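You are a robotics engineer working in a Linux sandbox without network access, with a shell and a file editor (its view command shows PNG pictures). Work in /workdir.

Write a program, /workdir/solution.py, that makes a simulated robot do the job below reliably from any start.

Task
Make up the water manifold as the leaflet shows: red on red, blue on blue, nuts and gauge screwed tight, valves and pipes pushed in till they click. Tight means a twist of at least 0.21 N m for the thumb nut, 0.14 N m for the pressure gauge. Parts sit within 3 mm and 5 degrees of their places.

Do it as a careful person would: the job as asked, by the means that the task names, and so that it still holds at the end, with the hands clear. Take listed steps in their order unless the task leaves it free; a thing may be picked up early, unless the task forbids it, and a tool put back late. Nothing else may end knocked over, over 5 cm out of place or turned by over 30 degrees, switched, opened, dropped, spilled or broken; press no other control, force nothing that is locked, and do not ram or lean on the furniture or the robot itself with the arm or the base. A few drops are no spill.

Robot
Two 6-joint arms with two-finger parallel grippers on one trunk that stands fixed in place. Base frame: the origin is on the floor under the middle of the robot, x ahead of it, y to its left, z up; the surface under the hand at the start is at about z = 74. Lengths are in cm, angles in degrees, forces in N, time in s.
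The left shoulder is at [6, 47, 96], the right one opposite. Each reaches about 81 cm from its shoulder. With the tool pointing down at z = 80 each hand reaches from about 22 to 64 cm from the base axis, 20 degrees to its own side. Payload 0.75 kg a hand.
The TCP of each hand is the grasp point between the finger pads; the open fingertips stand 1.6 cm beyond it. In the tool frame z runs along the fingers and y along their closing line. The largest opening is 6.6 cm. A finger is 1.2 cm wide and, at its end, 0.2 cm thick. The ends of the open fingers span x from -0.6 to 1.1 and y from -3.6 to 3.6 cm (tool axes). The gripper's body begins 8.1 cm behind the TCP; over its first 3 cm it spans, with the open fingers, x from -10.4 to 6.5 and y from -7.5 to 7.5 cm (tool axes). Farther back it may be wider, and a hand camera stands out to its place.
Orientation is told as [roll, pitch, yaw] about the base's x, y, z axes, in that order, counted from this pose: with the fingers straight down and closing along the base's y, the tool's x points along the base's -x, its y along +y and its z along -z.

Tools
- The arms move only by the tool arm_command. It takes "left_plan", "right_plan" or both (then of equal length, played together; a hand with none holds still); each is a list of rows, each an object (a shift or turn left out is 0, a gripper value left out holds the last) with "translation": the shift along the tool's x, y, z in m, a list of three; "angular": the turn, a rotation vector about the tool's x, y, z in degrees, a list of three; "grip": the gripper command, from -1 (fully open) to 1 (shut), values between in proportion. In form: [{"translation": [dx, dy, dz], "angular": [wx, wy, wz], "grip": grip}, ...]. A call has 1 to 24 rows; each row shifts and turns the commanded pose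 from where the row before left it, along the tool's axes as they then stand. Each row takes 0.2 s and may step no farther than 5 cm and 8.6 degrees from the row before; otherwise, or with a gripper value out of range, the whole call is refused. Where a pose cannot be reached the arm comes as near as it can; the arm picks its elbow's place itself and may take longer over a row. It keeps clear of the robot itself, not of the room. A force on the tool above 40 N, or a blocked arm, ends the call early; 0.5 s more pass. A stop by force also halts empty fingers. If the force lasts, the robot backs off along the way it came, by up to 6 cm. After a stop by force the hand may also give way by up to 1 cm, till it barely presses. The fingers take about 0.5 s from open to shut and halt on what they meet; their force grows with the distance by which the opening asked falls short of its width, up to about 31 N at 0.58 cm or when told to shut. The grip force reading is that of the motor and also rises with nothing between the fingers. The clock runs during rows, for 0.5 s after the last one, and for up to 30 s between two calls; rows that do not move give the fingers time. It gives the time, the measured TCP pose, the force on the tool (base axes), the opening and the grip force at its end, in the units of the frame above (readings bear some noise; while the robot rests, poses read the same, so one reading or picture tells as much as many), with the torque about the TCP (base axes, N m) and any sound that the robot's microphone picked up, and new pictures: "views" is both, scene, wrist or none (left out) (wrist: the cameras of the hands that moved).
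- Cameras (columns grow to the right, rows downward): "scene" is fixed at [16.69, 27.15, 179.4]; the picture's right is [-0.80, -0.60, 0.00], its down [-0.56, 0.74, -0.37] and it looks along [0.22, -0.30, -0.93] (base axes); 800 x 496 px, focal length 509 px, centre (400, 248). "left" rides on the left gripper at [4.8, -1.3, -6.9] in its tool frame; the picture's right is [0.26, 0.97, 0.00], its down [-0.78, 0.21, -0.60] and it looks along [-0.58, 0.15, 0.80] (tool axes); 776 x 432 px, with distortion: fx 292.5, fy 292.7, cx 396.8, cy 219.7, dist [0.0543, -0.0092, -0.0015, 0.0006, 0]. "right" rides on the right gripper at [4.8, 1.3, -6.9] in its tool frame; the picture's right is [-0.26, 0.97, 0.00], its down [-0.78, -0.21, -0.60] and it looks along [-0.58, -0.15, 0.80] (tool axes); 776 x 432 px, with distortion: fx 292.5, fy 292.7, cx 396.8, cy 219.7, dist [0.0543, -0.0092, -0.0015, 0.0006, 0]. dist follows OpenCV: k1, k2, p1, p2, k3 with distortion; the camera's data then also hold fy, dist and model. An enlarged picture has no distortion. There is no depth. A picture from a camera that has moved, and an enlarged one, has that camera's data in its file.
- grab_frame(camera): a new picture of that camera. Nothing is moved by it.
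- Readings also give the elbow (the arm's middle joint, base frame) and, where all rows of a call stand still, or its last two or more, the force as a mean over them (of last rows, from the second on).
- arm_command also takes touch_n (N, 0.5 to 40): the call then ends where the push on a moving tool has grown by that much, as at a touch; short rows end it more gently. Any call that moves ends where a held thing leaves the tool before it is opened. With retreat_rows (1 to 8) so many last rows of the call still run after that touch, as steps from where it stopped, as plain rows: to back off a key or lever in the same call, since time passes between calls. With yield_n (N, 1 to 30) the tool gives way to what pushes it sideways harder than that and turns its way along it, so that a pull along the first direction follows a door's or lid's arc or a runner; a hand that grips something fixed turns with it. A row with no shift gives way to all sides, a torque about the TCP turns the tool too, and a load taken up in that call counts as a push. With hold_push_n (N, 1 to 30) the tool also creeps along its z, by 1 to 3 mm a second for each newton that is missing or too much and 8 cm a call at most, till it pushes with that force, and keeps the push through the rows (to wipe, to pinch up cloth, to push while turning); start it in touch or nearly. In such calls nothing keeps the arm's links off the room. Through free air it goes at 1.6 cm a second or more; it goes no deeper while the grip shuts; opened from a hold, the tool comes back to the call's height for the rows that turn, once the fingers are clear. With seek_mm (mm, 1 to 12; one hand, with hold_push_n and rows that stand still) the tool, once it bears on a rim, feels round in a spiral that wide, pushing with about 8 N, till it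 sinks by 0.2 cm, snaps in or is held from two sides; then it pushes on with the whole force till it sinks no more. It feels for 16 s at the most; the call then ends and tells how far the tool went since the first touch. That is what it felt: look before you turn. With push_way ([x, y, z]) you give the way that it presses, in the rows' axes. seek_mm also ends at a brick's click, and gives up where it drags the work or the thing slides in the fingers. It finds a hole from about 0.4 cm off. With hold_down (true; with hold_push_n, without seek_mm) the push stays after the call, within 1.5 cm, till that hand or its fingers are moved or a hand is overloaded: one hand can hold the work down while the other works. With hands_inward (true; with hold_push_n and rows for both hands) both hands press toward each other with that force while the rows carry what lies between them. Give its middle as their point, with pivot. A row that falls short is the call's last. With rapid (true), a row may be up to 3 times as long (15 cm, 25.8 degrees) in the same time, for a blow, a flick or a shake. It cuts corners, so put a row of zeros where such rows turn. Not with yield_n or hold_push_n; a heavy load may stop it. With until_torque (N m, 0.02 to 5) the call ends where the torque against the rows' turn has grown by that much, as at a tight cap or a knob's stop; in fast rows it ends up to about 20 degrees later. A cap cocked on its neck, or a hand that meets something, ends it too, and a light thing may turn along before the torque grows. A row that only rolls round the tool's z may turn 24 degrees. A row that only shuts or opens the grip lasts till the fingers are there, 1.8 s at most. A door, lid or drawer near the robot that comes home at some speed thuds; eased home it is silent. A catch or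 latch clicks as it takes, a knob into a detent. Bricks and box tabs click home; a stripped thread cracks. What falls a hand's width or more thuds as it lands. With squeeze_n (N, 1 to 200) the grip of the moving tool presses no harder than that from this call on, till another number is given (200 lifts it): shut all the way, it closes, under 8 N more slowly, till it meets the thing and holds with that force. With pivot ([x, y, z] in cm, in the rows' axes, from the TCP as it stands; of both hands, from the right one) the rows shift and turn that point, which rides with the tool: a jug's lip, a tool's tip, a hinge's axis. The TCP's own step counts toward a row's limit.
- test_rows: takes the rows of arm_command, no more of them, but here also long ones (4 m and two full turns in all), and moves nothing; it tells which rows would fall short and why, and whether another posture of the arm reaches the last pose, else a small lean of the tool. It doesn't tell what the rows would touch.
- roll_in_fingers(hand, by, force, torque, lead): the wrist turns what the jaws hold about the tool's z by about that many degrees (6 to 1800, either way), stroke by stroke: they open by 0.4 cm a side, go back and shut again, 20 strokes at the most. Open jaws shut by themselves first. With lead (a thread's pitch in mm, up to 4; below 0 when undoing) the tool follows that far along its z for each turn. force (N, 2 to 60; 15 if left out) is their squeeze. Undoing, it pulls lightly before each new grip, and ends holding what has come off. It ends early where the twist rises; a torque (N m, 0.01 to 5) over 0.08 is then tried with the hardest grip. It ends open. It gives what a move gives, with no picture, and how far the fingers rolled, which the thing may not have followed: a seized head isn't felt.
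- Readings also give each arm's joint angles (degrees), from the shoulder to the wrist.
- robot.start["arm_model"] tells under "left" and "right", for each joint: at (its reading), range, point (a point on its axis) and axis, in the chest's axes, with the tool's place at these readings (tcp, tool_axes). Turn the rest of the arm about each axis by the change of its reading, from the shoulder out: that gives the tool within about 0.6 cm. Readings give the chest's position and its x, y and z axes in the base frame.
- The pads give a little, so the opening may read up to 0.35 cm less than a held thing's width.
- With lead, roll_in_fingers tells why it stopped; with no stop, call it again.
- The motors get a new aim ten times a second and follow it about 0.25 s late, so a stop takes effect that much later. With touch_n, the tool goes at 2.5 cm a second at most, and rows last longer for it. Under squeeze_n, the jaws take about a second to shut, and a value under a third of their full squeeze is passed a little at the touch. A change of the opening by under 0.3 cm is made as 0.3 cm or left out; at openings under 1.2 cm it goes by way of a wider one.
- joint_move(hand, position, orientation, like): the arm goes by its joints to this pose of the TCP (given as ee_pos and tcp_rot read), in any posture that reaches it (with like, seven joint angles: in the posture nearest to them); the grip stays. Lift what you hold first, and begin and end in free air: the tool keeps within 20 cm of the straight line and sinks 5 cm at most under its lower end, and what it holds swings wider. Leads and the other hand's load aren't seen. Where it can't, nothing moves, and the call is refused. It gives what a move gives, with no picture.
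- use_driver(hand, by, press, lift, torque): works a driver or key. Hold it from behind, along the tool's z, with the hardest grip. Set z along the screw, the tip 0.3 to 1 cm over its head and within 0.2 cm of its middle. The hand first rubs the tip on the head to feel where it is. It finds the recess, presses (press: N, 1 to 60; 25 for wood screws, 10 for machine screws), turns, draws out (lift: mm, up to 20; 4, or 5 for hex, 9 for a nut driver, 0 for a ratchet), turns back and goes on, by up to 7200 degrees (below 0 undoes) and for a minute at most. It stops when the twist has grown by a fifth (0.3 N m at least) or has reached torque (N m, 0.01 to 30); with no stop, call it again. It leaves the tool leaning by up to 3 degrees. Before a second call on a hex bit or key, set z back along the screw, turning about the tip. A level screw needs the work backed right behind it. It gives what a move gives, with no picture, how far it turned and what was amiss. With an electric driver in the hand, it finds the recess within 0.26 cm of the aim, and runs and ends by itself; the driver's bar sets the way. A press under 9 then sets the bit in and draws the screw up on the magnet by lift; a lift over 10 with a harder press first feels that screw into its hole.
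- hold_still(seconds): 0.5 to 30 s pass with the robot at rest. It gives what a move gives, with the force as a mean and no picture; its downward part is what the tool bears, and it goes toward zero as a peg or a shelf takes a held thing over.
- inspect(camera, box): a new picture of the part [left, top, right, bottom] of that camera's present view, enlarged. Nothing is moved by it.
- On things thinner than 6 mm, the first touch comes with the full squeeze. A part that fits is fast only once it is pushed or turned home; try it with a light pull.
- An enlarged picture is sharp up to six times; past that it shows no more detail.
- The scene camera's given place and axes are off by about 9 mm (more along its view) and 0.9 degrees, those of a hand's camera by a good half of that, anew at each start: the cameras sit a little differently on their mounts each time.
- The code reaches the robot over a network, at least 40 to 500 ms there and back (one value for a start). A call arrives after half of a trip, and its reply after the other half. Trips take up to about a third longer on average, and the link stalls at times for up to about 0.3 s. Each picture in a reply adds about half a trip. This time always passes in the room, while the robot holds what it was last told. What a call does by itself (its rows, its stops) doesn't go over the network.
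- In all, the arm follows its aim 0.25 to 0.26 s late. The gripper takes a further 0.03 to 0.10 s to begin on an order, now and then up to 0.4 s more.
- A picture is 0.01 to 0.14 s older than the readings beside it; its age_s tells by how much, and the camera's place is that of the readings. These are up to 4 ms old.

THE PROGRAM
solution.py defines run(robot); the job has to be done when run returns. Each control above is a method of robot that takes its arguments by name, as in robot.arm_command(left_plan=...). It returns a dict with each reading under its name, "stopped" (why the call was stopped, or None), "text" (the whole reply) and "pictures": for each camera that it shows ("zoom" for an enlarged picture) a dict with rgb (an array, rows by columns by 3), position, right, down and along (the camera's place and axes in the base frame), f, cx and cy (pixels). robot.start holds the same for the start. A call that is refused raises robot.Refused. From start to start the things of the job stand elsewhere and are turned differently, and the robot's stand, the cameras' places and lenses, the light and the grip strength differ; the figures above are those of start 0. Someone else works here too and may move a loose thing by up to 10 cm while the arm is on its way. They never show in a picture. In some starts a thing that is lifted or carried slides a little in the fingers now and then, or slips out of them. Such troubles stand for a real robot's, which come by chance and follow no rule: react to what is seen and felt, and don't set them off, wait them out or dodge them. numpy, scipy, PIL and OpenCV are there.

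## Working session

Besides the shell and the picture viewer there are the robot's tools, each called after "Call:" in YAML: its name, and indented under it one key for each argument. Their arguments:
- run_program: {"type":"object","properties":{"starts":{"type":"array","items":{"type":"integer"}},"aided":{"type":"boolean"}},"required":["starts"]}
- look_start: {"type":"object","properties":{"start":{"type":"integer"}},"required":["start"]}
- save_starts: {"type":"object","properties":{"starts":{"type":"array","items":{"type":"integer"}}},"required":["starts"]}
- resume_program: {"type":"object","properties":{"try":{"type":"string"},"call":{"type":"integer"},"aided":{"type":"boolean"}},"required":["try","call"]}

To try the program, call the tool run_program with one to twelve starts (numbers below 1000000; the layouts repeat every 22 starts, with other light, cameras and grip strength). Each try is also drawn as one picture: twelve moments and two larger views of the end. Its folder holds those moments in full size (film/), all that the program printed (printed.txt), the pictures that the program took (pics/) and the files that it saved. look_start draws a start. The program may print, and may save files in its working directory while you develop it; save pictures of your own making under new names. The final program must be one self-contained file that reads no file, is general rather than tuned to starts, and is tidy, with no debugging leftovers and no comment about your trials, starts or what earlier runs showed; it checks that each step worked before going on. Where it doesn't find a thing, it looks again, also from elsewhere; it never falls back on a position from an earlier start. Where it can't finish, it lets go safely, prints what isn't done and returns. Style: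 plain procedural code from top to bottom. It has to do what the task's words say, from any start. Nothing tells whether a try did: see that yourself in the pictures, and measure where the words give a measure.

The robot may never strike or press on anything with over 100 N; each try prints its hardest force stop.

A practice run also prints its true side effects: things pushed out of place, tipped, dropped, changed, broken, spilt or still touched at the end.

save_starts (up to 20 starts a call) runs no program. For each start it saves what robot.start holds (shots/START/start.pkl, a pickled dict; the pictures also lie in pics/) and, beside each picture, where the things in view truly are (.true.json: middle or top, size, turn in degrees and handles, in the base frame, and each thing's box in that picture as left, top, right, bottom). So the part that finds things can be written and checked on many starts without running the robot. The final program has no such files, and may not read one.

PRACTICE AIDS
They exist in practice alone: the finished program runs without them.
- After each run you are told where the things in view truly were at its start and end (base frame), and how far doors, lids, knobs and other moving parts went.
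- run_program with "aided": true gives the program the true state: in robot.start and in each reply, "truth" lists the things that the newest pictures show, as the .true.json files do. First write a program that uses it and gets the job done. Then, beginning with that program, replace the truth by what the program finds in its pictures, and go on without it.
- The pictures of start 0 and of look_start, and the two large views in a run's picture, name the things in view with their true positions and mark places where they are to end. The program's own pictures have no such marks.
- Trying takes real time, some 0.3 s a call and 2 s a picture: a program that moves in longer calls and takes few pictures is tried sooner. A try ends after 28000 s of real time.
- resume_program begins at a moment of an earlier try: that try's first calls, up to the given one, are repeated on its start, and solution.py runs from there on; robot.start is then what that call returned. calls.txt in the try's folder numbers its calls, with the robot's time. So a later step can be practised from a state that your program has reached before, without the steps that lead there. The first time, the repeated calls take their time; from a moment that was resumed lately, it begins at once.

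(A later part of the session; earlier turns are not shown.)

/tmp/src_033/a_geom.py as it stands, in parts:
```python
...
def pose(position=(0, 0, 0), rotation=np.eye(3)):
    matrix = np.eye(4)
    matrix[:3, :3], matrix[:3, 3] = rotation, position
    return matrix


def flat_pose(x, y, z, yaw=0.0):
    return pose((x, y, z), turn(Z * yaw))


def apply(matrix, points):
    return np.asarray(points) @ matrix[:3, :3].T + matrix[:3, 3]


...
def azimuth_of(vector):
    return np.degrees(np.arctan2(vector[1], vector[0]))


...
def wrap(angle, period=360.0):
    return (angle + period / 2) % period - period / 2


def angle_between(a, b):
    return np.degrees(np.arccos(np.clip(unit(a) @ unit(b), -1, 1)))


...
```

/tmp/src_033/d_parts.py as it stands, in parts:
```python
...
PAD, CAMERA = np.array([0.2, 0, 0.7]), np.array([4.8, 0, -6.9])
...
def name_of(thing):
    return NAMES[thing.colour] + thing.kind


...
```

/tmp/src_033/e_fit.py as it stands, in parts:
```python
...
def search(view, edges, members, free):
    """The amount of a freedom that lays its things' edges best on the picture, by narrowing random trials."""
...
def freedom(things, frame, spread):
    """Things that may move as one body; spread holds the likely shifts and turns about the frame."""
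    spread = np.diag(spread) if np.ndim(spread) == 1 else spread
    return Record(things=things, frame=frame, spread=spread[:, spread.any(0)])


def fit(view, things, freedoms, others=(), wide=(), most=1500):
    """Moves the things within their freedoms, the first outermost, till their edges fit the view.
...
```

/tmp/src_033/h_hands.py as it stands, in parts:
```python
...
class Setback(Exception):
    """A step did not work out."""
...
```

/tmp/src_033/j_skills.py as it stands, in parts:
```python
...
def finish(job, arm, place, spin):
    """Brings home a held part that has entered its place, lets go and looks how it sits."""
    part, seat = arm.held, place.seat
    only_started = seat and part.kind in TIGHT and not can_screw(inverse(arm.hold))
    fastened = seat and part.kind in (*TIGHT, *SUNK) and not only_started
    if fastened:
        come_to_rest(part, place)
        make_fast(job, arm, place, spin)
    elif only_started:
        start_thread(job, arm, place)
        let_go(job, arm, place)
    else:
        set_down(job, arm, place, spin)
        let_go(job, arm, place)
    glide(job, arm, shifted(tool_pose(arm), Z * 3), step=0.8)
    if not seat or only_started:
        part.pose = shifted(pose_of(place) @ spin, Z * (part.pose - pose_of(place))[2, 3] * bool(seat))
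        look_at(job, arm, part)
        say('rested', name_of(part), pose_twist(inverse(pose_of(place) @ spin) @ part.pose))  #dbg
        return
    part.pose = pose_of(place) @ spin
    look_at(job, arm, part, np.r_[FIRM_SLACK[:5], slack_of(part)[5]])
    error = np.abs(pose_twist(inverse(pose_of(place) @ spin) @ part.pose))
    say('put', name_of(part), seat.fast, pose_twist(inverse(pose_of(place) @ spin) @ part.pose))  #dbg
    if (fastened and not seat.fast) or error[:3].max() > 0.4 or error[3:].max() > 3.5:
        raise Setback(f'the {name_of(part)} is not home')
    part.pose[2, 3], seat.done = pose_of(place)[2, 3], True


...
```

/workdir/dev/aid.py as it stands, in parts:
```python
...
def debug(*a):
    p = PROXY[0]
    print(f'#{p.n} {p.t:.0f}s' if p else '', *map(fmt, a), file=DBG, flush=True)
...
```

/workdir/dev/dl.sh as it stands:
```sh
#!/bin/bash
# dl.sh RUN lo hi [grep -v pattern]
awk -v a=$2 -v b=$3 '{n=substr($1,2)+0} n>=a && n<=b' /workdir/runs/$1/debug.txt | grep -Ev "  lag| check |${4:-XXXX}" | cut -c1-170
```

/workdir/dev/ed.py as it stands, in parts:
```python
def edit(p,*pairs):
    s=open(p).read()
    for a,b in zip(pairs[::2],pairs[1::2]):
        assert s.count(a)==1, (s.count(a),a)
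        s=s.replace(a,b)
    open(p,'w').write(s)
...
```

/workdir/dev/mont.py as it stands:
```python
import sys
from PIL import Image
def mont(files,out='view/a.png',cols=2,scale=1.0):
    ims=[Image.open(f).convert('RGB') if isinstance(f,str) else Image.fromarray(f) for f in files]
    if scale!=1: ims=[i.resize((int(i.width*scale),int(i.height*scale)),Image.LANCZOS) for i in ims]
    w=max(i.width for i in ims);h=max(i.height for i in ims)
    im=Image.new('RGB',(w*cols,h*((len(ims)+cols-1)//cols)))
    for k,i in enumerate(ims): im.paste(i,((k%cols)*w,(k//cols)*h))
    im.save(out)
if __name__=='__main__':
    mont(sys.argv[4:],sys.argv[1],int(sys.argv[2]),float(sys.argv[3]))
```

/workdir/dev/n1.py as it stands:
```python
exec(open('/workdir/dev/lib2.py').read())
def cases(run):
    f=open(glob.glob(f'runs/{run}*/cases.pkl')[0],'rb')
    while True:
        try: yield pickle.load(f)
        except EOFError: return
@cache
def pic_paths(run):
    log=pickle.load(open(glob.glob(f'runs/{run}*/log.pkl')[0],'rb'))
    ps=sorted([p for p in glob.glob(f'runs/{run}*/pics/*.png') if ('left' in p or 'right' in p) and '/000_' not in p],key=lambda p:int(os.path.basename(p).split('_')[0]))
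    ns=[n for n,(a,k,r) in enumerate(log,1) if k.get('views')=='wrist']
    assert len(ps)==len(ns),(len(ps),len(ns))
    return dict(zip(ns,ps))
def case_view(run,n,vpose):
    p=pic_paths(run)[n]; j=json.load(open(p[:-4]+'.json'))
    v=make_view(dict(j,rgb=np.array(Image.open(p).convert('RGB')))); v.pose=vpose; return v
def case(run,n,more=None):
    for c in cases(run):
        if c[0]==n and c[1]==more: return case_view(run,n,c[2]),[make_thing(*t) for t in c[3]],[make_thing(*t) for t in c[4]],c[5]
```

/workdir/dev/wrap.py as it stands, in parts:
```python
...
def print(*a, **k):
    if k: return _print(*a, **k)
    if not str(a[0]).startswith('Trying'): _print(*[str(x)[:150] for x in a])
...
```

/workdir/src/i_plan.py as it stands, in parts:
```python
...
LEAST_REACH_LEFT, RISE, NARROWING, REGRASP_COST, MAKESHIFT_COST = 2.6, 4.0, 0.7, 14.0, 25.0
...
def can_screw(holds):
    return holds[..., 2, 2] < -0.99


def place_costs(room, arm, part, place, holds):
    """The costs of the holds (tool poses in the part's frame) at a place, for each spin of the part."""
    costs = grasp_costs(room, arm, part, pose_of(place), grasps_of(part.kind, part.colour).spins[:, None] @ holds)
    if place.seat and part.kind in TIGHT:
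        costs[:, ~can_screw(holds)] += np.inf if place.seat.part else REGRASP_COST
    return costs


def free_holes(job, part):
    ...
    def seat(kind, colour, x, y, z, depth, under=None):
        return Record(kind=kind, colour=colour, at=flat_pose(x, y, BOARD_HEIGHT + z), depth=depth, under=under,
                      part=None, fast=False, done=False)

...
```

View /workdir/view/a.png

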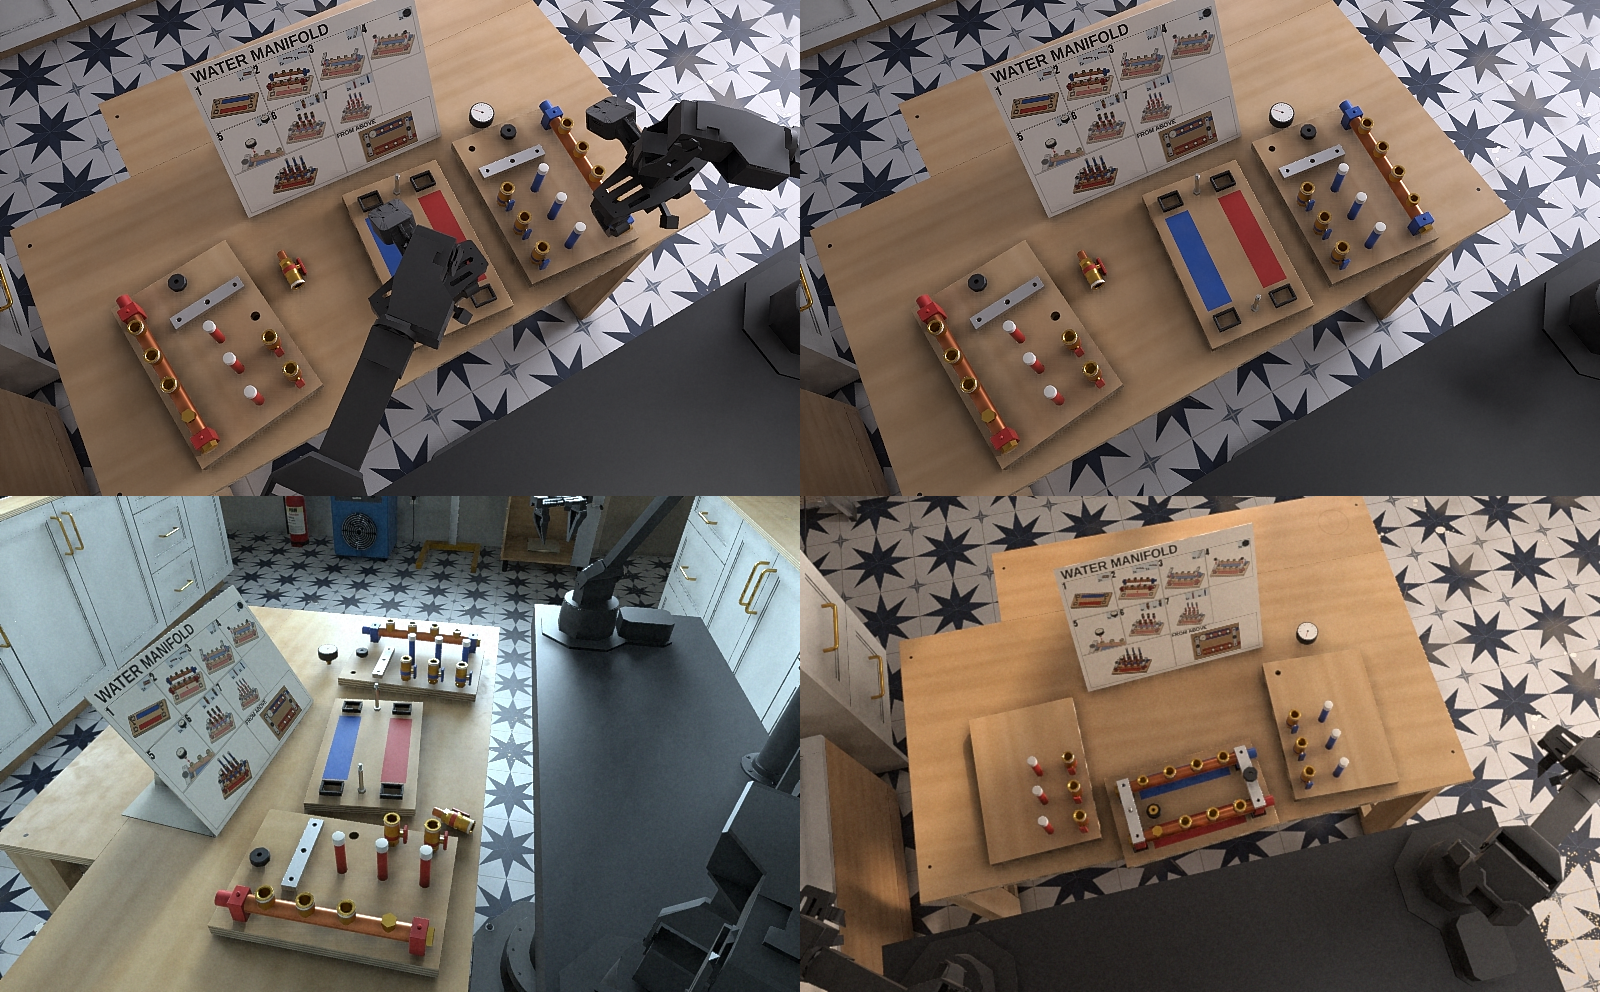

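```bash
cd /workdir; stat -c '%y %n' runs/033_start{48,56,62}/film.png runs/033_start62/solution.py runs/033_start62/debug.txt solution.py view/a.png; python3 dev/vy.py 033_start48 033_start52 033_start223 2>&1 | cut -c1-190; grep "==" runs/033_start66/debug.txt | cut -c1-150 | head -30; grep "trial\|==" runs/033_start49/debug.txt | cut -c1-140 | head -50
```

```text
1970-01-01 00:00:00.000000000 +0000 runs/033_start48/film.png
1970-01-01 00:00:00.000000000 +0000 runs/033_start56/film.png
1970-01-01 00:00:00.000000000 +0000 runs/033_start62/film.png
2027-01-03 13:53:43.478376811 +0000 runs/033_start62/solution.py
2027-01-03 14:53:05.439404207 +0000 runs/033_start62/debug.txt
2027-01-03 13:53:01.923558153 +0000 solution.py
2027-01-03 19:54:56.190630497 +0000 view/a.png
033_start223
   (0, 1) [(615, -3)] | swivel [(617, -1.13)] put (620, -1.57)
   (1, 1) [(643, -2)] | swivel [(645, 0.04)] put (648, 0.33)
   (0, 0) [(842, 1)] | swivel [(844, -0.54)] put (847, -0.89)
   (1, 0) [(872, 1)] | swivel [(874, -0.35)] put (877, -0.42)
   (2, 0) [(902, 2)] | swivel [(904, 0.75)] put (907, 0.93)
   (2, 1) [(913, 2)] | swivel [] put (0, 0)
033_start48
   (0, 0) [(586, 2)] | swivel [(588, -0.03)] put (591, -1.48)
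   (1, 0) [(619, 2), (809, 3), (811, 2), (812, 3)] | swivel [(621, 1.01)] put (624, 0.36)
   (2, 0) [(683, 3)] | swivel [(685, -0.98)] put (688, 2.66)
   (1, 1) [(717, 1)] | swivel [(719, 0.69)] put (722, 0.1)
   (2, 1) [(745, -2), (986, -3)] | swivel [(748, -0.2)] put (751, -0.59)
033_start52
   (0, 0) [(489, 1)] | swivel [(491, -0.07)] put (494, -0.64)
   (1, 0) [(551, 1)] | swivel [(553, 0.25)] put (556, -0.14)
   (1, 1) [(587, 6)] | swivel [(589, -0.5)] put (592, -0.99)
   (2, 0) [(618, 1)] | swivel [(620, -0.22)] put (623, -0.73)
   (2, 1) [(653, -6)] | swivel [(655, 0.71)] put (658, -0.41)
#12 6s == survey; lost []
#32 72s == slide? [39.    1.38] -88.72 here 62.31 ('left', 1, 58, array([33.99, -1.23]), -75)
#47 131s == slide? [35.45 -0.55] -75.98 here 55.42 ('right', 2, 51, array([32.74,  0.02]), -85)
#65 172s == SETBACK the board gets no nearer to its place
#80 185s == survey; lost []
#80 185s == slide? [33.32 -0.01] -84.54 here 45.17 None
#90 185s == survey; lost []
#90 185s == route blue header right 0.51 [ 43.8  -42.64  76.4 ] lean 10.00
#115 270s == put blue header False [-0.09  0.07  0.07 -0.09  0.44  0.04]
#115 270s == route red header left 0.40 [44.41 40.13 76.4 ] lean 10.00
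#143 331s == put red header False [-0.02 -0.04  0.13 -0.24  0.08 -0.1 ]
#143 331s == route bar right 2.07 [ 51.82 -31.35  76.4 ] lean 10.00
#170 389s == put bar False [-0.03  0.04  0.07 -0.43 -0.15  0.39]
#170 389s == route bar left 2.11 [52.43 28.88 76.4 ] lean 10.00
#201 451s == put bar False [-0.03 -0.1   0.17 -0.03  0.1   0.01]
#201 451s == route nut right 0.61 [ 57.95 -34.02  76.4 ] lean 0.00
#285 684s == arm_command stopped: stopped in row 23 (right hand): the torque grew by the amount asked; the commanded pose is now the measured one hear
#293 694s == put nut True [ 0.03  0.    0.14  0.09 -0.01 -0.  ]
#293 694s == route nut left 4.39 [58.63 31.58 76.4 ] lean 0.00
#323 757s == SETBACK the nut is not where it was
#338 770s == survey; lost []
#338 770s == SETBACK no way to carry the nut was found
#348 770s == survey; lost []
#348 770s == SETBACK no way to carry the nut was found
#358 770s == survey; lost []
#358 770s == SETBACK no way to carry the nut was found
#368 770s == survey; lost []
#368 770s == SETBACK no way to carry the nut was found
#378 770s == survey; lost []
#378 770s == SETBACK no way to carry the nut was found
#12 6s trial board True None 129.84 233.92 0.79 [49.86 -1.95 74.  ] [0. 0. 1.]
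#12 6s trial red tray True None 159.18 265.49 0.41 [46.15 38.16 74.  ] [0. 0. 1.]
#12 6s trial blue tray True None 90.59 484.63 0.58 [ 46.   -44.04  74.  ] [0. 0. 1.]
#12 6s trial leaflet True None 806.00 2098.08 0.77 [68.65  3.37 74.  ] [0. 0. 1.]
#12 6s trial bar False None 52.73 68.42 0.39 [ 85.85 -64.5   74.01] [-0. -0.  1.]
#12 6s trial bar False None 52.68 68.41 0.39 [ 85.87 -64.5   74.01] [-0. -0.  1.]
#12 6s trial bar False None 52.19 68.06 0.36 [ 80.83 -64.54  74.01] [-0. -0.  1.]
#12 6s trial bar False None 52.04 68.06 0.36 [ 80.83 -64.54  74.01] [-0. -0.  1.]
#12 6s trial bar False None 52.13 68.09 0.35 [ 81.14 -64.54  74.01] [-0. -0.  1.]
#12 6s trial bar False None 52.11 68.10 0.35 [ 81.13 -64.54  74.01] [-0. -0.  1.]
#12 6s trial gauge False None 28.28 48.11 0.34 [ 21.69 -66.03  76.52] [-0.    1.   -0.01]
#12 6s trial gauge False None 28.28 48.26 0.33 [ 21.64 -66.04  76.43] [0.01 1.   0.01]
#12 6s trial gauge False None 28.50 47.98 0.31 [ 21.64 -66.08  76.46] [-0.  1. -0.]
#12 6s trial gauge False None 21.84 48.74 0.38 [ 18.25 -63.77  74.43] [0.07 0.77 0.63]
#12 6s trial gauge False None 20.43 48.53 0.36 [ 18.28 -63.9   74.38] [0.02 0.78 0.63]
#12 6s trial gauge False None 20.96 48.48 0.33 [ 18.14 -64.75  76.42] [-0.03  1.    0.01]
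#12 6s trial red valve True None 9.98 24.76 0.78 [34.93 11.96 75.27] [ 0.95  0.32 -0.  ]
#12 6s trial bar False None 52.73 68.42 0.39 [ 85.85 -64.5   74.01] [-0. -0.  1.]
#12 6s trial bar False None 52.68 68.41 0.39 [ 85.87 -64.5   74.01] [-0. -0.  1.]
#12 6s trial bar False None 52.19 68.06 0.36 [ 80.83 -64.54  74.01] [-0. -0.  1.]
#12 6s trial bar False None 52.04 68.06 0.36 [ 80.83 -64.54  74.01] [-0. -0.  1.]
#12 6s trial bar False None 52.13 68.09 0.35 [ 81.14 -64.54  74.01] [-0. -0.  1.]
#12 6s trial bar False None 52.11 68.10 0.35 [ 81.13 -64.54  74.01] [-0. -0.  1.]
#12 6s trial gauge False None 28.28 48.11 0.34 [ 21.69 -66.03  76.52] [-0.    1.   -0.01]
#12 6s trial gauge False None 28.28 48.26 0.33 [ 21.64 -66.04  76.43] [0.01 1.   0.01]
#12 6s trial gauge False None 28.50 47.98 0.31 [ 21.64 -66.08  76.46] [-0.  1. -0.]
#12 6s trial gauge False None 21.84 48.74 0.38 [ 18.25 -63.77  74.43] [0.07 0.77 0.63]
#12 6s trial gauge False None 20.43 48.53 0.36 [ 18.28 -63.9   74.38] [0.02 0.78 0.63]
#12 6s trial gauge False None 20.96 48.48 0.33 [ 18.14 -64.75  76.42] [-0.03  1.    0.01]
#12 6s == survey; lost ['bar', 'gauge']
#34 90s trial gauge True None 14.44 31.18 0.98 [ 68.64 -34.84  74.  ] [-0. -0.  1.]
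#36 95s trial bar True None 13.02 17.05 0.64 [ 54.5  -21.94  76.41] [-0. -0.  1.]
#36 95s == slide? [49.89 -2.2 ] -83.27 here 387.40 ('right', 2, 63, array([34.46, -0.89]), -90)
#36 95s == route bar right 1.65 [ 54.5  -21.94  76.41] lean 0.00
#40 132s == SETBACK the bar is not where it was
#55 144s trial bar False None 52.90 68.28 0.38 [ 84.78 -64.67  74.01] [-0. -0.  1.]
#55 144s trial bar False None 52.89 68.28 0.38 [ 84.8  -64.67  74.01] [-0. -0.  1.]
#55 144s trial bar False None 51.81 67.65 0.40 [ 78.48 -64.71  74.01] [-0. -0.  1.]
#55 144s trial bar False None 51.77 67.65 0.39 [ 78.52 -64.7   74.01] [-0. -0.  1.]
#55 144s trial bar False None 51.75 67.65 0.39 [ 78.53 -64.7   74.01] [-0. -0.  1.]
#55 144s trial bar False None 51.75 67.65 0.39 [ 78.53 -64.7   74.01] [-0. -0.  1.]
#55 144s trial bar False None 52.90 68.28 0.38 [ 84.78 -64.67  74.01] [-0. -0.  1.]
#55 144s trial bar False None 52.89 68.28 0.38 [ 84.8  -64.67  74.01] [-0. -0.  1.]
#55 144s trial bar False None 51.81 67.65 0.40 [ 78.48 -64.71  74.01] [-0. -0.  1.]
#55 144s trial bar False None 51.77 67.65 0.39 [ 78.52 -64.7   74.01] [-0. -0.  1.]
#55 144s trial bar False None 51.75 67.65 0.39 [ 78.53 -64.7   74.01] [-0. -0.  1.]
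#55 144s trial bar False None 51.75 67.65 0.39 [ 78.53 -64.7   74.01] [-0. -0.  1.]
#55 144s == survey; lost ['bar']
#71 204s trial bar True None 4.46 21.22 0.61 [35.41  2.32 74.21] [-0. -0.  1.]
#71 204s == slide? [49.89 -2.3 ] -83.39 here 390.10 ('right', 3, 69, array([34.44, -0.97]), -90)
```

```bash
cd /workdir && bash dev/dl.sh 033_start52 575 593 "lag\|settle\|focus b\|focus h\| look" | cut -c1-130; bash dev/dl.sh 033_start52 640 659 "lag\|settle\|focus b\|focus h\| look" | cut -c1-130; python3 dev/mont.py view/a.png 2 1 runs/033_start52/v0{589,592,655,658}.jpg
```

```text
#575 1382s   settle 0.14 [ 0.06 -0.07 -0.06 -0.27 -0.14 -0.35]
#576 1384s look 966 0.90 [-0.09  0.03  0.01  0.02 -0.07 -0.09]
#576 1384s   focus board 729 0.87 [-0.04  0.01  0.   -0.    0.   -0.05]
#576 1384s   focus header 313 0.87 [-0.01  0.   -0.   -0.    0.    0.06]
#576 1384s held 297 0.77 [-0.   -0.   -0.01  0.35 -0.31  0.71]
#576 1384s aim 0.15
#577 1386s look 959 0.90 [-0.05  0.03 -0.01 -0.01 -0.06 -0.06]
#577 1386s   focus board 722 0.88 [-0.03  0.02  0.    0.   -0.   -0.03]
#577 1386s   focus header 312 0.88 [-0.01  0.01  0.    0.    0.    0.02]
#577 1386s held 298 0.78 [-0.    0.   -0.    0.39 -0.01  0.89]
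#577 1386s aim 0.46
#578 1388s   settle 0.22 [ 0.05 -0.14 -0.23 -0.32 -0.21 -0.19]
#579 1389s   settle 0.14 [-0.04  0.08  0.16  0.15  0.23 -0.24]
#580 1391s   settle 0.24 [-0.06 -0.12 -0.4  -0.32  0.12  0.07]
#581 1392s   settle 0.12 [-0.03 -0.1  -0.08 -0.09 -0.02  0.03]
#582 1393s look 884 0.89 [-0.02  0.02 -0.03  0.04 -0.01 -0.01]
#582 1393s   focus board 724 0.87 [-0.01 -0.01  0.   -0.    0.   -0.04]
#582 1393s   focus header 323 0.87 [-0.01 -0.01  0.    0.   -0.    0.03]
#582 1393s held 300 0.76 [-0.01  0.    0.02  0.16  0.51  0.58]
#582 1393s aim 0.14
#583 1396s   settle 0.14 [-0.04 -0.04 -0.25 -0.04  0.31 -0.19]
#584 1397s   settle 0.04 [-0.02 -0.02  0.01  0.1   0.14 -0.06]
#585 1399s lower to 1.20 at 1.47 [ 0.03  0.01  0.27  0.18 -0.12  0.07] [ 0.05  1.5   0.23 -0.15 -0.23  0.19]
#586 1400s press 3 [ 0.15  0.06  0.56  0.32 -0.58  0.1 ] [-0.02  2.47  0.56  0.39 -0.07  0.1 ] [3.0, 11.5, 14.5] 2.48
#587 1402s == arm_command stopped: None heard: snap
#587 1402s press 9 [ 0.05 -0.05 -0.    0.01 -0.15 -0.15] [-0.02  3.63  0.78  0.69  0.88 -0.25] [1.4, 2.7, 16.0] 2.48
#589 1405s look 784 0.86 [-0.03  0.04  0.01 -0.06 -0.03 -0.  ]
#589 1405s   focus board 669 0.86 [ 0.04 -0.03  0.    0.    0.    0.05]
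#589 1405s   focus header 296 0.85 [ 0.01  0.01  0.   -0.   -0.    0.07]
#589 1405s held 254 0.88 [-0.07 -0.05 -0.06  0.13  1.88  0.4 ]
#589 1405s swivel -0.50 0.12 0
#592 1410s look 975 0.90 [-0.05  0.03 -0.02  0.03 -0.04 -0.1 ]
#592 1410s   focus board 819 0.89 [-0.03  0.04  0.    0.   -0.    0.06]
#592 1410s   focus valve 86 0.91 [-0.13 -0.    0.14 -0.16  0.92 -1.  ]
#592 1410s == put blue valve True [ 0.03  0.12  0.14  0.93 -0.13 -0.99]
#592 1410s == route red valve left 0.70 [41.38 29.76 74.4 ] lean 0.68
#641 1526s look 910 0.86 [-0.11  0.01 -0.13  0.15  0.07 -0.27]
#641 1526s   focus board 739 0.85 [ 0.08 -0.12  0.    0.    0.   -0.01]
#641 1526s   focus header 302 0.82 [ 0.06  0.02 -0.   -0.    0.    0.06]
#641 1526s held 306 0.81 [-0.02 -0.02  0.06 -1.    0.94 -1.1 ]
#641 1526s aim 1.53
#642 1529s   settle 0.18 [-0.17 -0.03 -0.16  0.1  -0.04  0.06]
#643 1530s look 931 0.83 [-0.08  0.03  0.01  0.03 -0.03 -0.16]
#643 1530s   focus board 752 0.81 [-0.07  0.    0.    0.   -0.   -0.12]
#643 1530s   focus header 298 0.77 [ 0.02 -0.01 -0.    0.   -0.    0.03]
#643 1530s held 316 0.80 [-0.    0.    0.01 -0.41 -0.14 -0.87]
#643 1530s aim 0.18
#644 1532s look 926 0.83 [-0.06  0.03 -0.01  0.02 -0.05 -0.11]
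#644 1532s   focus board 747 0.81 [-0.07  0.03 -0.    0.    0.   -0.13]
#644 1532s   focus header 302 0.76 [-0.01  0.    0.    0.   -0.   -0.01]
#644 1532s held 314 0.80 [ 0.    0.   -0.   -0.54 -0.07 -1.09]
#644 1532s aim 0.44
#645 1534s   settle 0.11 [-0.05  0.07 -0.17 -0.1   0.09  0.1 ]
#646 1536s   settle 0.17 [-0.1   0.12 -0.19  0.01 -0.09  0.02]
#647 1537s   settle 0.17 [-0.15 -0.07 -0.11 -0.12 -0.05 -0.  ]
#648 1538s   settle 0.16 [-0.15 -0.04 -0.09 -0.05 -0.    0.04]
#649 1539s look 896 0.81 [-0.06  0.02  0.   -0.05 -0.05 -0.12]
#649 1539s   focus board 730 0.80 [-0.01  0.01  0.    0.   -0.   -0.04]
#649 1539s   focus header 310 0.75 [-0.02 -0.    0.   -0.    0.   -0.03]
#649 1539s held 297 0.76 [ 0.   -0.   -0.   -0.39  0.32 -0.79]
#649 1539s aim 0.22
#650 1542s   settle 0.05 [-0.01 -0.05  0.06  0.1  -0.07 -0.1 ]
#651 1544s lower to 1.20 at 1.47 [ 0.01  0.03  0.27  0.43 -0.44  0.03] [-0.15  1.92 -0.09  0.4   0.13 -0.35]
#652 1545s press 3 [ 0.13  0.11  0.55  0.29 -0.73  0.18] [-0.18  2.61  0.93  0.77 -0.14  0.08] [2.8, 12.6, 18.1] 2.30
#653 1547s == arm_command stopped: None heard: snap
#653 1547s press 9 [ 0.03 -0.04 -0.09 -0.08 -0.6   0.1 ] [-0.2   4.04  0.74  1.27  1.7  -0.43] [0.6, 0.2, 18.3] 2.32
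#655 1550s look 763 0.75 [-0.04  0.03 -0.04 -0.07 -0.18 -0.06]
#655 1550s   focus board 645 0.75 [ 0.06 -0.01  0.    0.    0.    0.04]
#655 1550s   focus header 307 0.72 [-0.02 -0.02  0.   -0.   -0.   -0.05]
#655 1550s held 251 0.83 [-0.14 -0.03 -0.06 -0.39  2.46 -0.67]
#655 1550s swivel 0.71 0.10 0
#658 1555s look 1063 0.85 [-0.07  0.02 -0.04  0.09  0.07 -0.15]
#658 1555s   focus board 883 0.85 [-0.07  0.02  0.    0.    0.    0.02]
#658 1555s   focus valve 98 0.93 [-0.13 -0.02  0.16 -0.52  0.85 -0.41]
#658 1555s == put blue valve True [ 0.02  0.13  0.16  0.97  0.24 -0.41]
#658 1555s == route red pipe left 1.34 [47.52 37.23 74.3 ] lean 20.03
```

View /workdir/view/a.png

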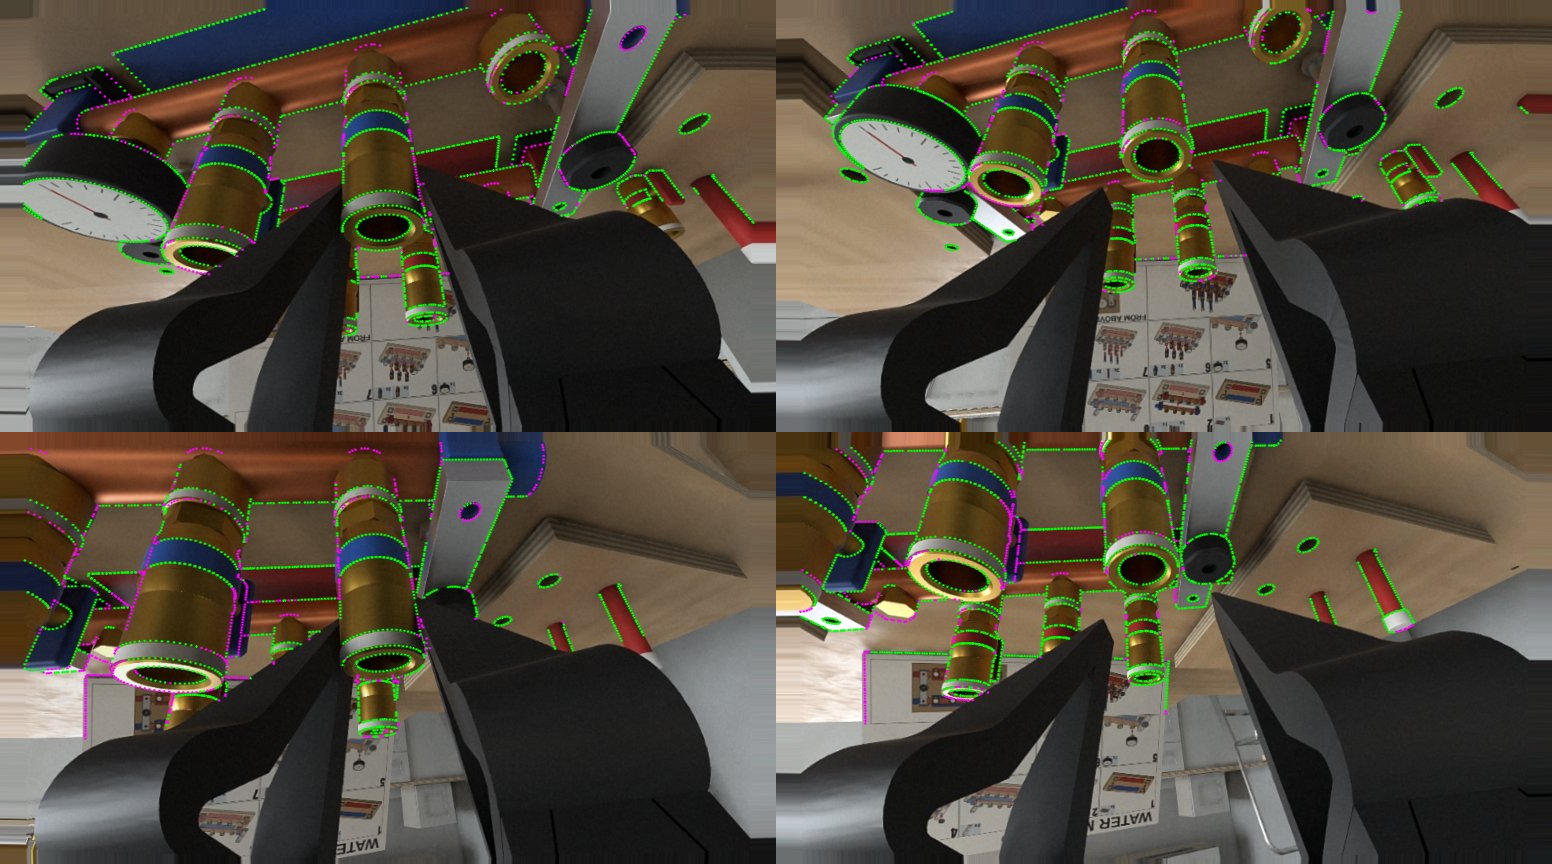

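```bash
cd /workdir && cat > dev/vy2.py <<'E'
exec(open('/workdir/dev/n1.py').read())
import re
rows=[]
for d in sorted(sum([glob.glob(f'runs/{p}*') for p in sys.argv[1:]],[])):
    if not os.path.exists(d+'/cases.pkl'): continue
    log=pickle.load(open(d+'/log.pkl','rb')); L=open(d+'/debug.txt').read()
    puts=[(int(m[1]),float(m[2].split()[-1])) for m in re.finditer(r'#(\d+) \S+ == put \w+ valve \w+ \[(.*?)\]',L)]
    sw={int(m[1]):float(m[2]) for m in re.finditer(r'#(\d+) \S+ swivel (\S+)',L)}
    for c in cases(d[5:]):
        if c[1]=='h' and c[0] in sw and c[0]-2 not in sw:
            P=c[3][0][2]; cam=apply(inverse(P),c[2][:3,3])-Z*5
            T=log[c[0]-1][2].get('truth'); b=[t for t in T if 'board' in t['name']][0]
            bp=[t[2] for t in c[4] if t[0]=='board'][0]; loc=apply(inverse(bp),P[:3,3]); tb=flat_pose(*b['centre'][:2],74,b['yaw'])
            vs=[t for t in T if 'valve' in t['name'] and norm((apply(inverse(tb),t['centre'])-loc)[:2])<1.5]
            if vs: rows.append((abs(wrap(azimuth_of(cam)+90,360)),angle_between(cam,Z),wrap(vs[0]['yaw']-b['yaw'],360),sw[c[0]],next((p[1] for p in puts if p[0]==c[0]+3),np.nan),d[5:8]+d[14:],c[0]))
rows.sort()
for lo,hi in ((0,20),(20,45),(45,75),(75,105),(105,135),(135,155),(155,181)):
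    a=np.array([r[:5] for r in rows if lo<=r[0]<hi])
    if len(a): print(lo,len(a),'held err mean %.1f sd %.1f'%((a[:,3]-a[:,2]).mean(),(a[:,3]-a[:,2]).std()),'put err mean %.1f sd %.1f'%(np.nanmean(a[:,4]-a[:,2]),np.nanstd(a[:,4]-a[:,2])),[(int(r[0]),int(r[1]),round(float(r[3]-r[2]),1),r[5],r[6]) for r in rows if lo<=r[0]<hi and abs(r[3]-r[2])>2.4])
E
python3 dev/vy2.py 027 033
```

```text
0 27 held err mean -1.8 sd 9.1 put err mean 0.6 sd 1.3 [(3, 35, 2.4, '03354', 663), (14, 33, -48.1, '02750', 969)]
20 32 held err mean -0.5 sd 1.5 put err mean -1.1 sd 1.3 [(20, 16, 5.5, '02741', 895)]
45 4 held err mean 1.1 sd 2.1 put err mean 0.1 sd 1.2 [(48, 22, 4.7, '02733', 733)]
75 9 held err mean -0.1 sd 1.2 put err mean 0.0 sd 1.7 []
105 3 held err mean -0.7 sd 0.8 put err mean 0.1 sd 0.5 []
135 9 held err mean -0.3 sd 1.9 put err mean -0.0 sd 1.5 [(139, 33, -4.0, '03348', 685)]
155 6 held err mean -1.2 sd 4.7 put err mean 0.1 sd 4.1 [(168, 47, -6.5, '03352', 589), (170, 27, -7.0, '03354', 740), (177, 55, 6.7, '03352', 655)]
```

```bash
cd /workdir && cat > /tmp/e.py <<'E'
import sys; sys.path.insert(0,'dev')
from ed import *
edit('src/i_plan.py','''def place_costs(''','''def hides_handle(holds):
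    """Whether a valve's body hides its handle from the hand camera, for tool poses in the valve's frame."""
    x, y, _ = np.moveaxis(holds[..., :3, :] @ np.r_[CAMERA, 1], -1, 0)
    return y > 1.3 * np.abs(x) + 1


def place_costs(''','''        costs[:, ~can_screw(holds)] += np.inf if place.seat.part else REGRASP_COST
''','''        costs[:, ~can_screw(holds)] += np.inf if place.seat.part else REGRASP_COST
    if place.seat and part.kind == 'valve':
        costs[:, hides_handle(holds)] += REGRASP_COST * (4 if place.seat.part else 1)
''')
edit('src/j_skills.py','''    part.pose[2, 3], seat.done =''','''    if part.kind == 'valve' and hides_handle(inverse(arm.hold)) and job.doubt < 6:
        raise Setback(f'the handle of the {name_of(part)} is not seen')
    part.pose[2, 3], seat.done =''')
E
python3 /tmp/e.py; cat dev/dl.sh; awk '{n=substr($1,2)+0} n>=293&&n<=338' runs/033_start66/debug.txt | grep -v " lag \|check\|settle" | cut -c1-130; python3 dev/tr.py 033_start66 nut 310 325 | cut -c1-150
```

```text
#!/bin/bash
# dl.sh RUN lo hi [grep -v pattern]
awk -v a=$2 -v b=$3 '{n=substr($1,2)+0} n>=a && n<=b' /workdir/runs/$1/debug.txt | grep -Ev "  lag| check |${4:-XXXX}" | cut -c1-170
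#293 694s look 1001 0.91 [ 0.01  0.04 -0.01  0.16  0.1  -0.06]
#293 694s   focus board 787 0.89 [ 0.01  0.1   0.    0.   -0.   -0.02]
#293 694s   focus nut 77 0.99 [ 0.01 -0.03  0.14 -0.   -0.09 -0.  ]
#293 694s == put nut True [ 0.03  0.    0.14  0.09 -0.01 -0.  ]
#293 694s == route nut left 4.39 [58.63 31.58 76.4 ] lean 0.00
#299 716s look 461 0.95 [ 0.   -0.02  0.03  0.1  -0.02  0.  ]
#299 716s   focus nut 83 0.98 [ 0.12  0.01 -0.   -0.    0.    0.02]
#303 721s look 497 0.91 [ 0.03 -0.02  0.02  0.01 -0.03 -0.05]
#303 721s   focus nut 83 0.96 [ 0.01 -0.05  0.   -0.    0.    0.03]
#305 724s look 266 0.97 [ 0.01  0.01  0.01  0.01  0.   -0.02]
#305 724s   focus nut 85 0.95 [ 0.01  0.03 -0.   -0.   -0.    0.02]
#308 729s gripped 3.07 [-0.02 -0.01 -0.11 -0.06  0.05 -0.  ]
#310 732s look 224 0.93 [ 0.02  0.01  0.02 -0.   -0.01 -0.02]
#310 732s held 71 1.00 [-0.02  0.01  0.03 -0.04  0.38  0.03]
#312 738s look 812 0.75 [ 0.03 -0.01 -0.   -0.02  0.13  0.03]
#312 738s   focus board 394 0.74 [ 0.07  0.01 -0.   -0.   -0.    0.02]
#312 738s held 68 0.97 [ 0.04 -0.01 -0.13  0.   -0.52 -0.  ]
#312 738s aim 0.79
#314 742s look 706 0.78 [ 0.04  0.   -0.03 -0.07 -0.07  0.04]
#314 742s   focus board 403 0.74 [-0.    0.05  0.   -0.   -0.   -0.04]
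#314 742s held 68 0.99 [ 0.02 -0.   -0.03 -0.01  0.01 -0.01]
#314 742s aim 0.09
#315 743s look 697 0.79 [ 0.02  0.01 -0.01 -0.01 -0.02  0.01]
#315 743s   focus board 397 0.76 [ 0.03 -0.01  0.    0.   -0.    0.03]
#315 743s held 68 0.97 [ 0.    0.   -0.   -0.02  0.01  0.  ]
#315 743s aim 0.39
#317 746s look 641 0.76 [-0.01 -0.   -0.    0.04 -0.02 -0.06]
#317 746s   focus board 418 0.75 [-0.   -0.01  0.   -0.    0.   -0.02]
#317 746s held 70 0.96 [ 0.01  0.   -0.02 -0.02  0.2   0.02]
#317 746s aim 0.08
#318 749s lower to 0.58 at 1.23 [ 0.12 -0.3   0.66 -0.78 -0.74 -0.15] [ 0.23  1.92  0.62 -0.12 -0.06  0.19]
#319 750s look 632 0.72 [-0.01 -0.   -0.   -0.   -0.07  0.03]
#319 750s   focus board 433 0.73 [ 0.01  0.01  0.   -0.   -0.   -0.  ]
#319 750s held 84 0.77 [-0.17 -0.01  0.25 -0.04  4.12  0.02]
#319 750s sunk 0.41 tilt 3.15 [ 0.16 -0.42]
#322 755s look 685 0.75 [ 0.02 -0.01 -0.02 -0.02  0.07 -0.03]
#322 755s   focus board 423 0.68 [-0.05  0.1   0.    0.   -0.   -0.15]
#322 755s   focus nut 100 0.20 [-0.   -0.02  0.36  0.02  0.   -0.  ]
#323 757s look 685 0.76 [ 0.01  0.    0.01  0.01  0.07 -0.03]
#323 757s   focus board 421 0.69 [-0.02  0.    0.    0.   -0.   -0.07]
#323 757s   focus nut 101 0.25 [-0.01 -0.11  0.51  0.05  0.02  0.  ]
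#323 757s == SETBACK the nut is not where it was
#338 770s trial nut True None 4.53 8.04 0.81 [32.28  7.65 77.55] [ 0.  0. -1.]
#338 770s == survey; lost []
#338 770s == SETBACK no way to carry the nut was found
310 thumb nut [60.3, 29.6, 79.0] -89.0 0 [78.1, 79.8]
311 thumb nut [33.4, 10.7, 86.9] 19.0 1 [86.0, 87.8]
313 thumb nut [33.4, 10.6, 84.8] 19.0 0 [84.0, 85.7]
316 thumb nut [33.5, 10.6, 83.7] 19.0 0 [82.9, 84.6]
318 thumb nut [33.6, 10.4, 83.4] 18.0 16 [82.1, 84.7]
320 thumb nut [33.6, 6.1, 76.8] -2.0 180 [76.0, 77.7]
```

```bash
cd /workdir && cat > dev/sk.py <<'E'
import re,glob,sys,numpy as np
rows={'nut':[],'gauge':[]}
for d in sorted(sum([glob.glob(f'runs/{p}*/debug.txt') for p in sys.argv[1:]],[])):
    for l in open(d):
        m=re.search(r'route (?:red |blue )?(\w+)',l)
        if m: kind=m[1]
        m=re.search(r's held \d+ (\S+)',l)
        if m: sh=m[1]
        m=re.search(r' (lower|wiggle) to',l)
        if m: mv=m[1][0]
        m=re.search(r'#(\d+) \S+ sunk (\S+) tilt (\S+) \[(.*?)\]',l)
        if m: rows[kind].append((float(m[2]),f"{m[2]}/t{float(m[3]):.0f}/o{np.hypot(*map(float,m[4].split())):.2f}/{sh}({d[14:].split('/')[0]}:{m[1]}{mv})"))
for k in rows: print(k,' '.join(r[1] for r in sorted(rows[k])))
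E
python3 dev/sk.py 033; cat > /tmp/t.py <<'E'
exec(open('/workdir/dev/n1.py').read())
v,gs,ot,_=case('033_start66',319,'h'); g=gs[0]; tool=[t for t in ot if t.kind=='finger'][0].pose.copy(); tool[:3,3]=np.mean([t.pose[:3,3] for t in ot if t.kind=='finger'],0)
for s in (1,2,4):
    r=fit(v,[g],[freedom([g],tool@pose(PAD),s*np.array([0.15, 0.03, 0.15, 0.5, 2.5, 0.5]))],ot,[0]); print(s,r.share,angle_between(r.poses[0][:3,2],Z))
E
python3 /tmp/t.py; for k in header bar nut gauge valve pipe; do echo -n "$k: "; cat runs/033_*/debug.txt | awk -v k=$k '/== route/{on=($0~k)} on&&$3=="held"{print $5}' | sort -n | awk '{a[NR]=$1} END{print NR,a[1],a[int(NR/20)+1],a[int(NR/4)],a[int(NR/2)],a[int(3*NR/4)]}'; done
```

```text
nut -0.05/t0/o0.20/0.98(223:375l) -0.04/t2/o0.40/1.00(60:264l) 0.01/t1/o0.25/0.94(53:451l) 0.06/t2/o0.25/0.94(60:379l) 0.07/t2/o0.17/0.79(53:339l) 0.15/t12/o0.76/0.78(62:432l) 0.41/t0/o0.09/0.98(61:301l) 0.41/t3/o0.45/0.77(66:319l) 0.44/t0/o0.08/0.97(66:227l) 0.46/t1/o0.03/1.00(52:311l) 0.47/t1/o0.01/0.95(53:454l) 0.48/t0/o0.07/0.80(58:347l) 0.48/t1/o0.08/0.92(54:441l) 0.49/t4/o0.22/0.90(62:435l) 0.50/t0/o0.04/0.98(48:281l) 0.50/t1/o0.08/0.97(60:383l) 0.50/t3/o0.08/1.00(52:214l) 0.51/t0/o0.09/1.00(54:353l) 0.52/t1/o0.01/0.93(58:438l) 0.54/t1/o0.12/1.00(60:267l) 0.54/t3/o0.04/0.92(223:378l) 0.55/t0/o0.07/0.95(48:398l) 0.57/t0/o0.08/0.82(53:342l) 0.57/t1/o0.04/0.91(223:272l) 0.57/t1/o0.10/0.86(62:284l) 0.59/t2/o0.01/0.99(61:397l) 0.61/t1/o0.03/0.89(62:437l)
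gauge 0.07/t0/o0.15/0.85(52:404l) 0.21/t2/o0.10/0.93(223:512l) 0.26/t2/o0.08/0.93(61:490l) 0.30/t3/o0.10/0.88(48:495l) 0.34/t1/o0.15/0.88(52:406w) 0.37/t2/o0.04/0.96(54:538l) 0.39/t1/o0.16/0.65(62:561l) 0.41/t0/o0.05/0.98(58:536l) 0.41/t1/o0.11/1.00(60:475l) 0.45/t0/o0.03/0.94(53:551l)
1 0.8051948051948052 5.86224382395505
2 0.8840579710144928 12.65822356141887
4 0.9402985074626866 15.99603408102052
header: 113 0.46 0.57 0.70 0.74 0.78
bar: 122 0.57 0.75 0.90 0.98 1.00
nut: 129 0.29 0.58 0.90 0.97 0.99
gauge: 55 0.55 0.65 0.83 0.93 0.98
valve: 433 0.08 0.67 0.79 0.85 0.89
pipe: 289 0.12 0.68 0.82 0.90 0.97
```

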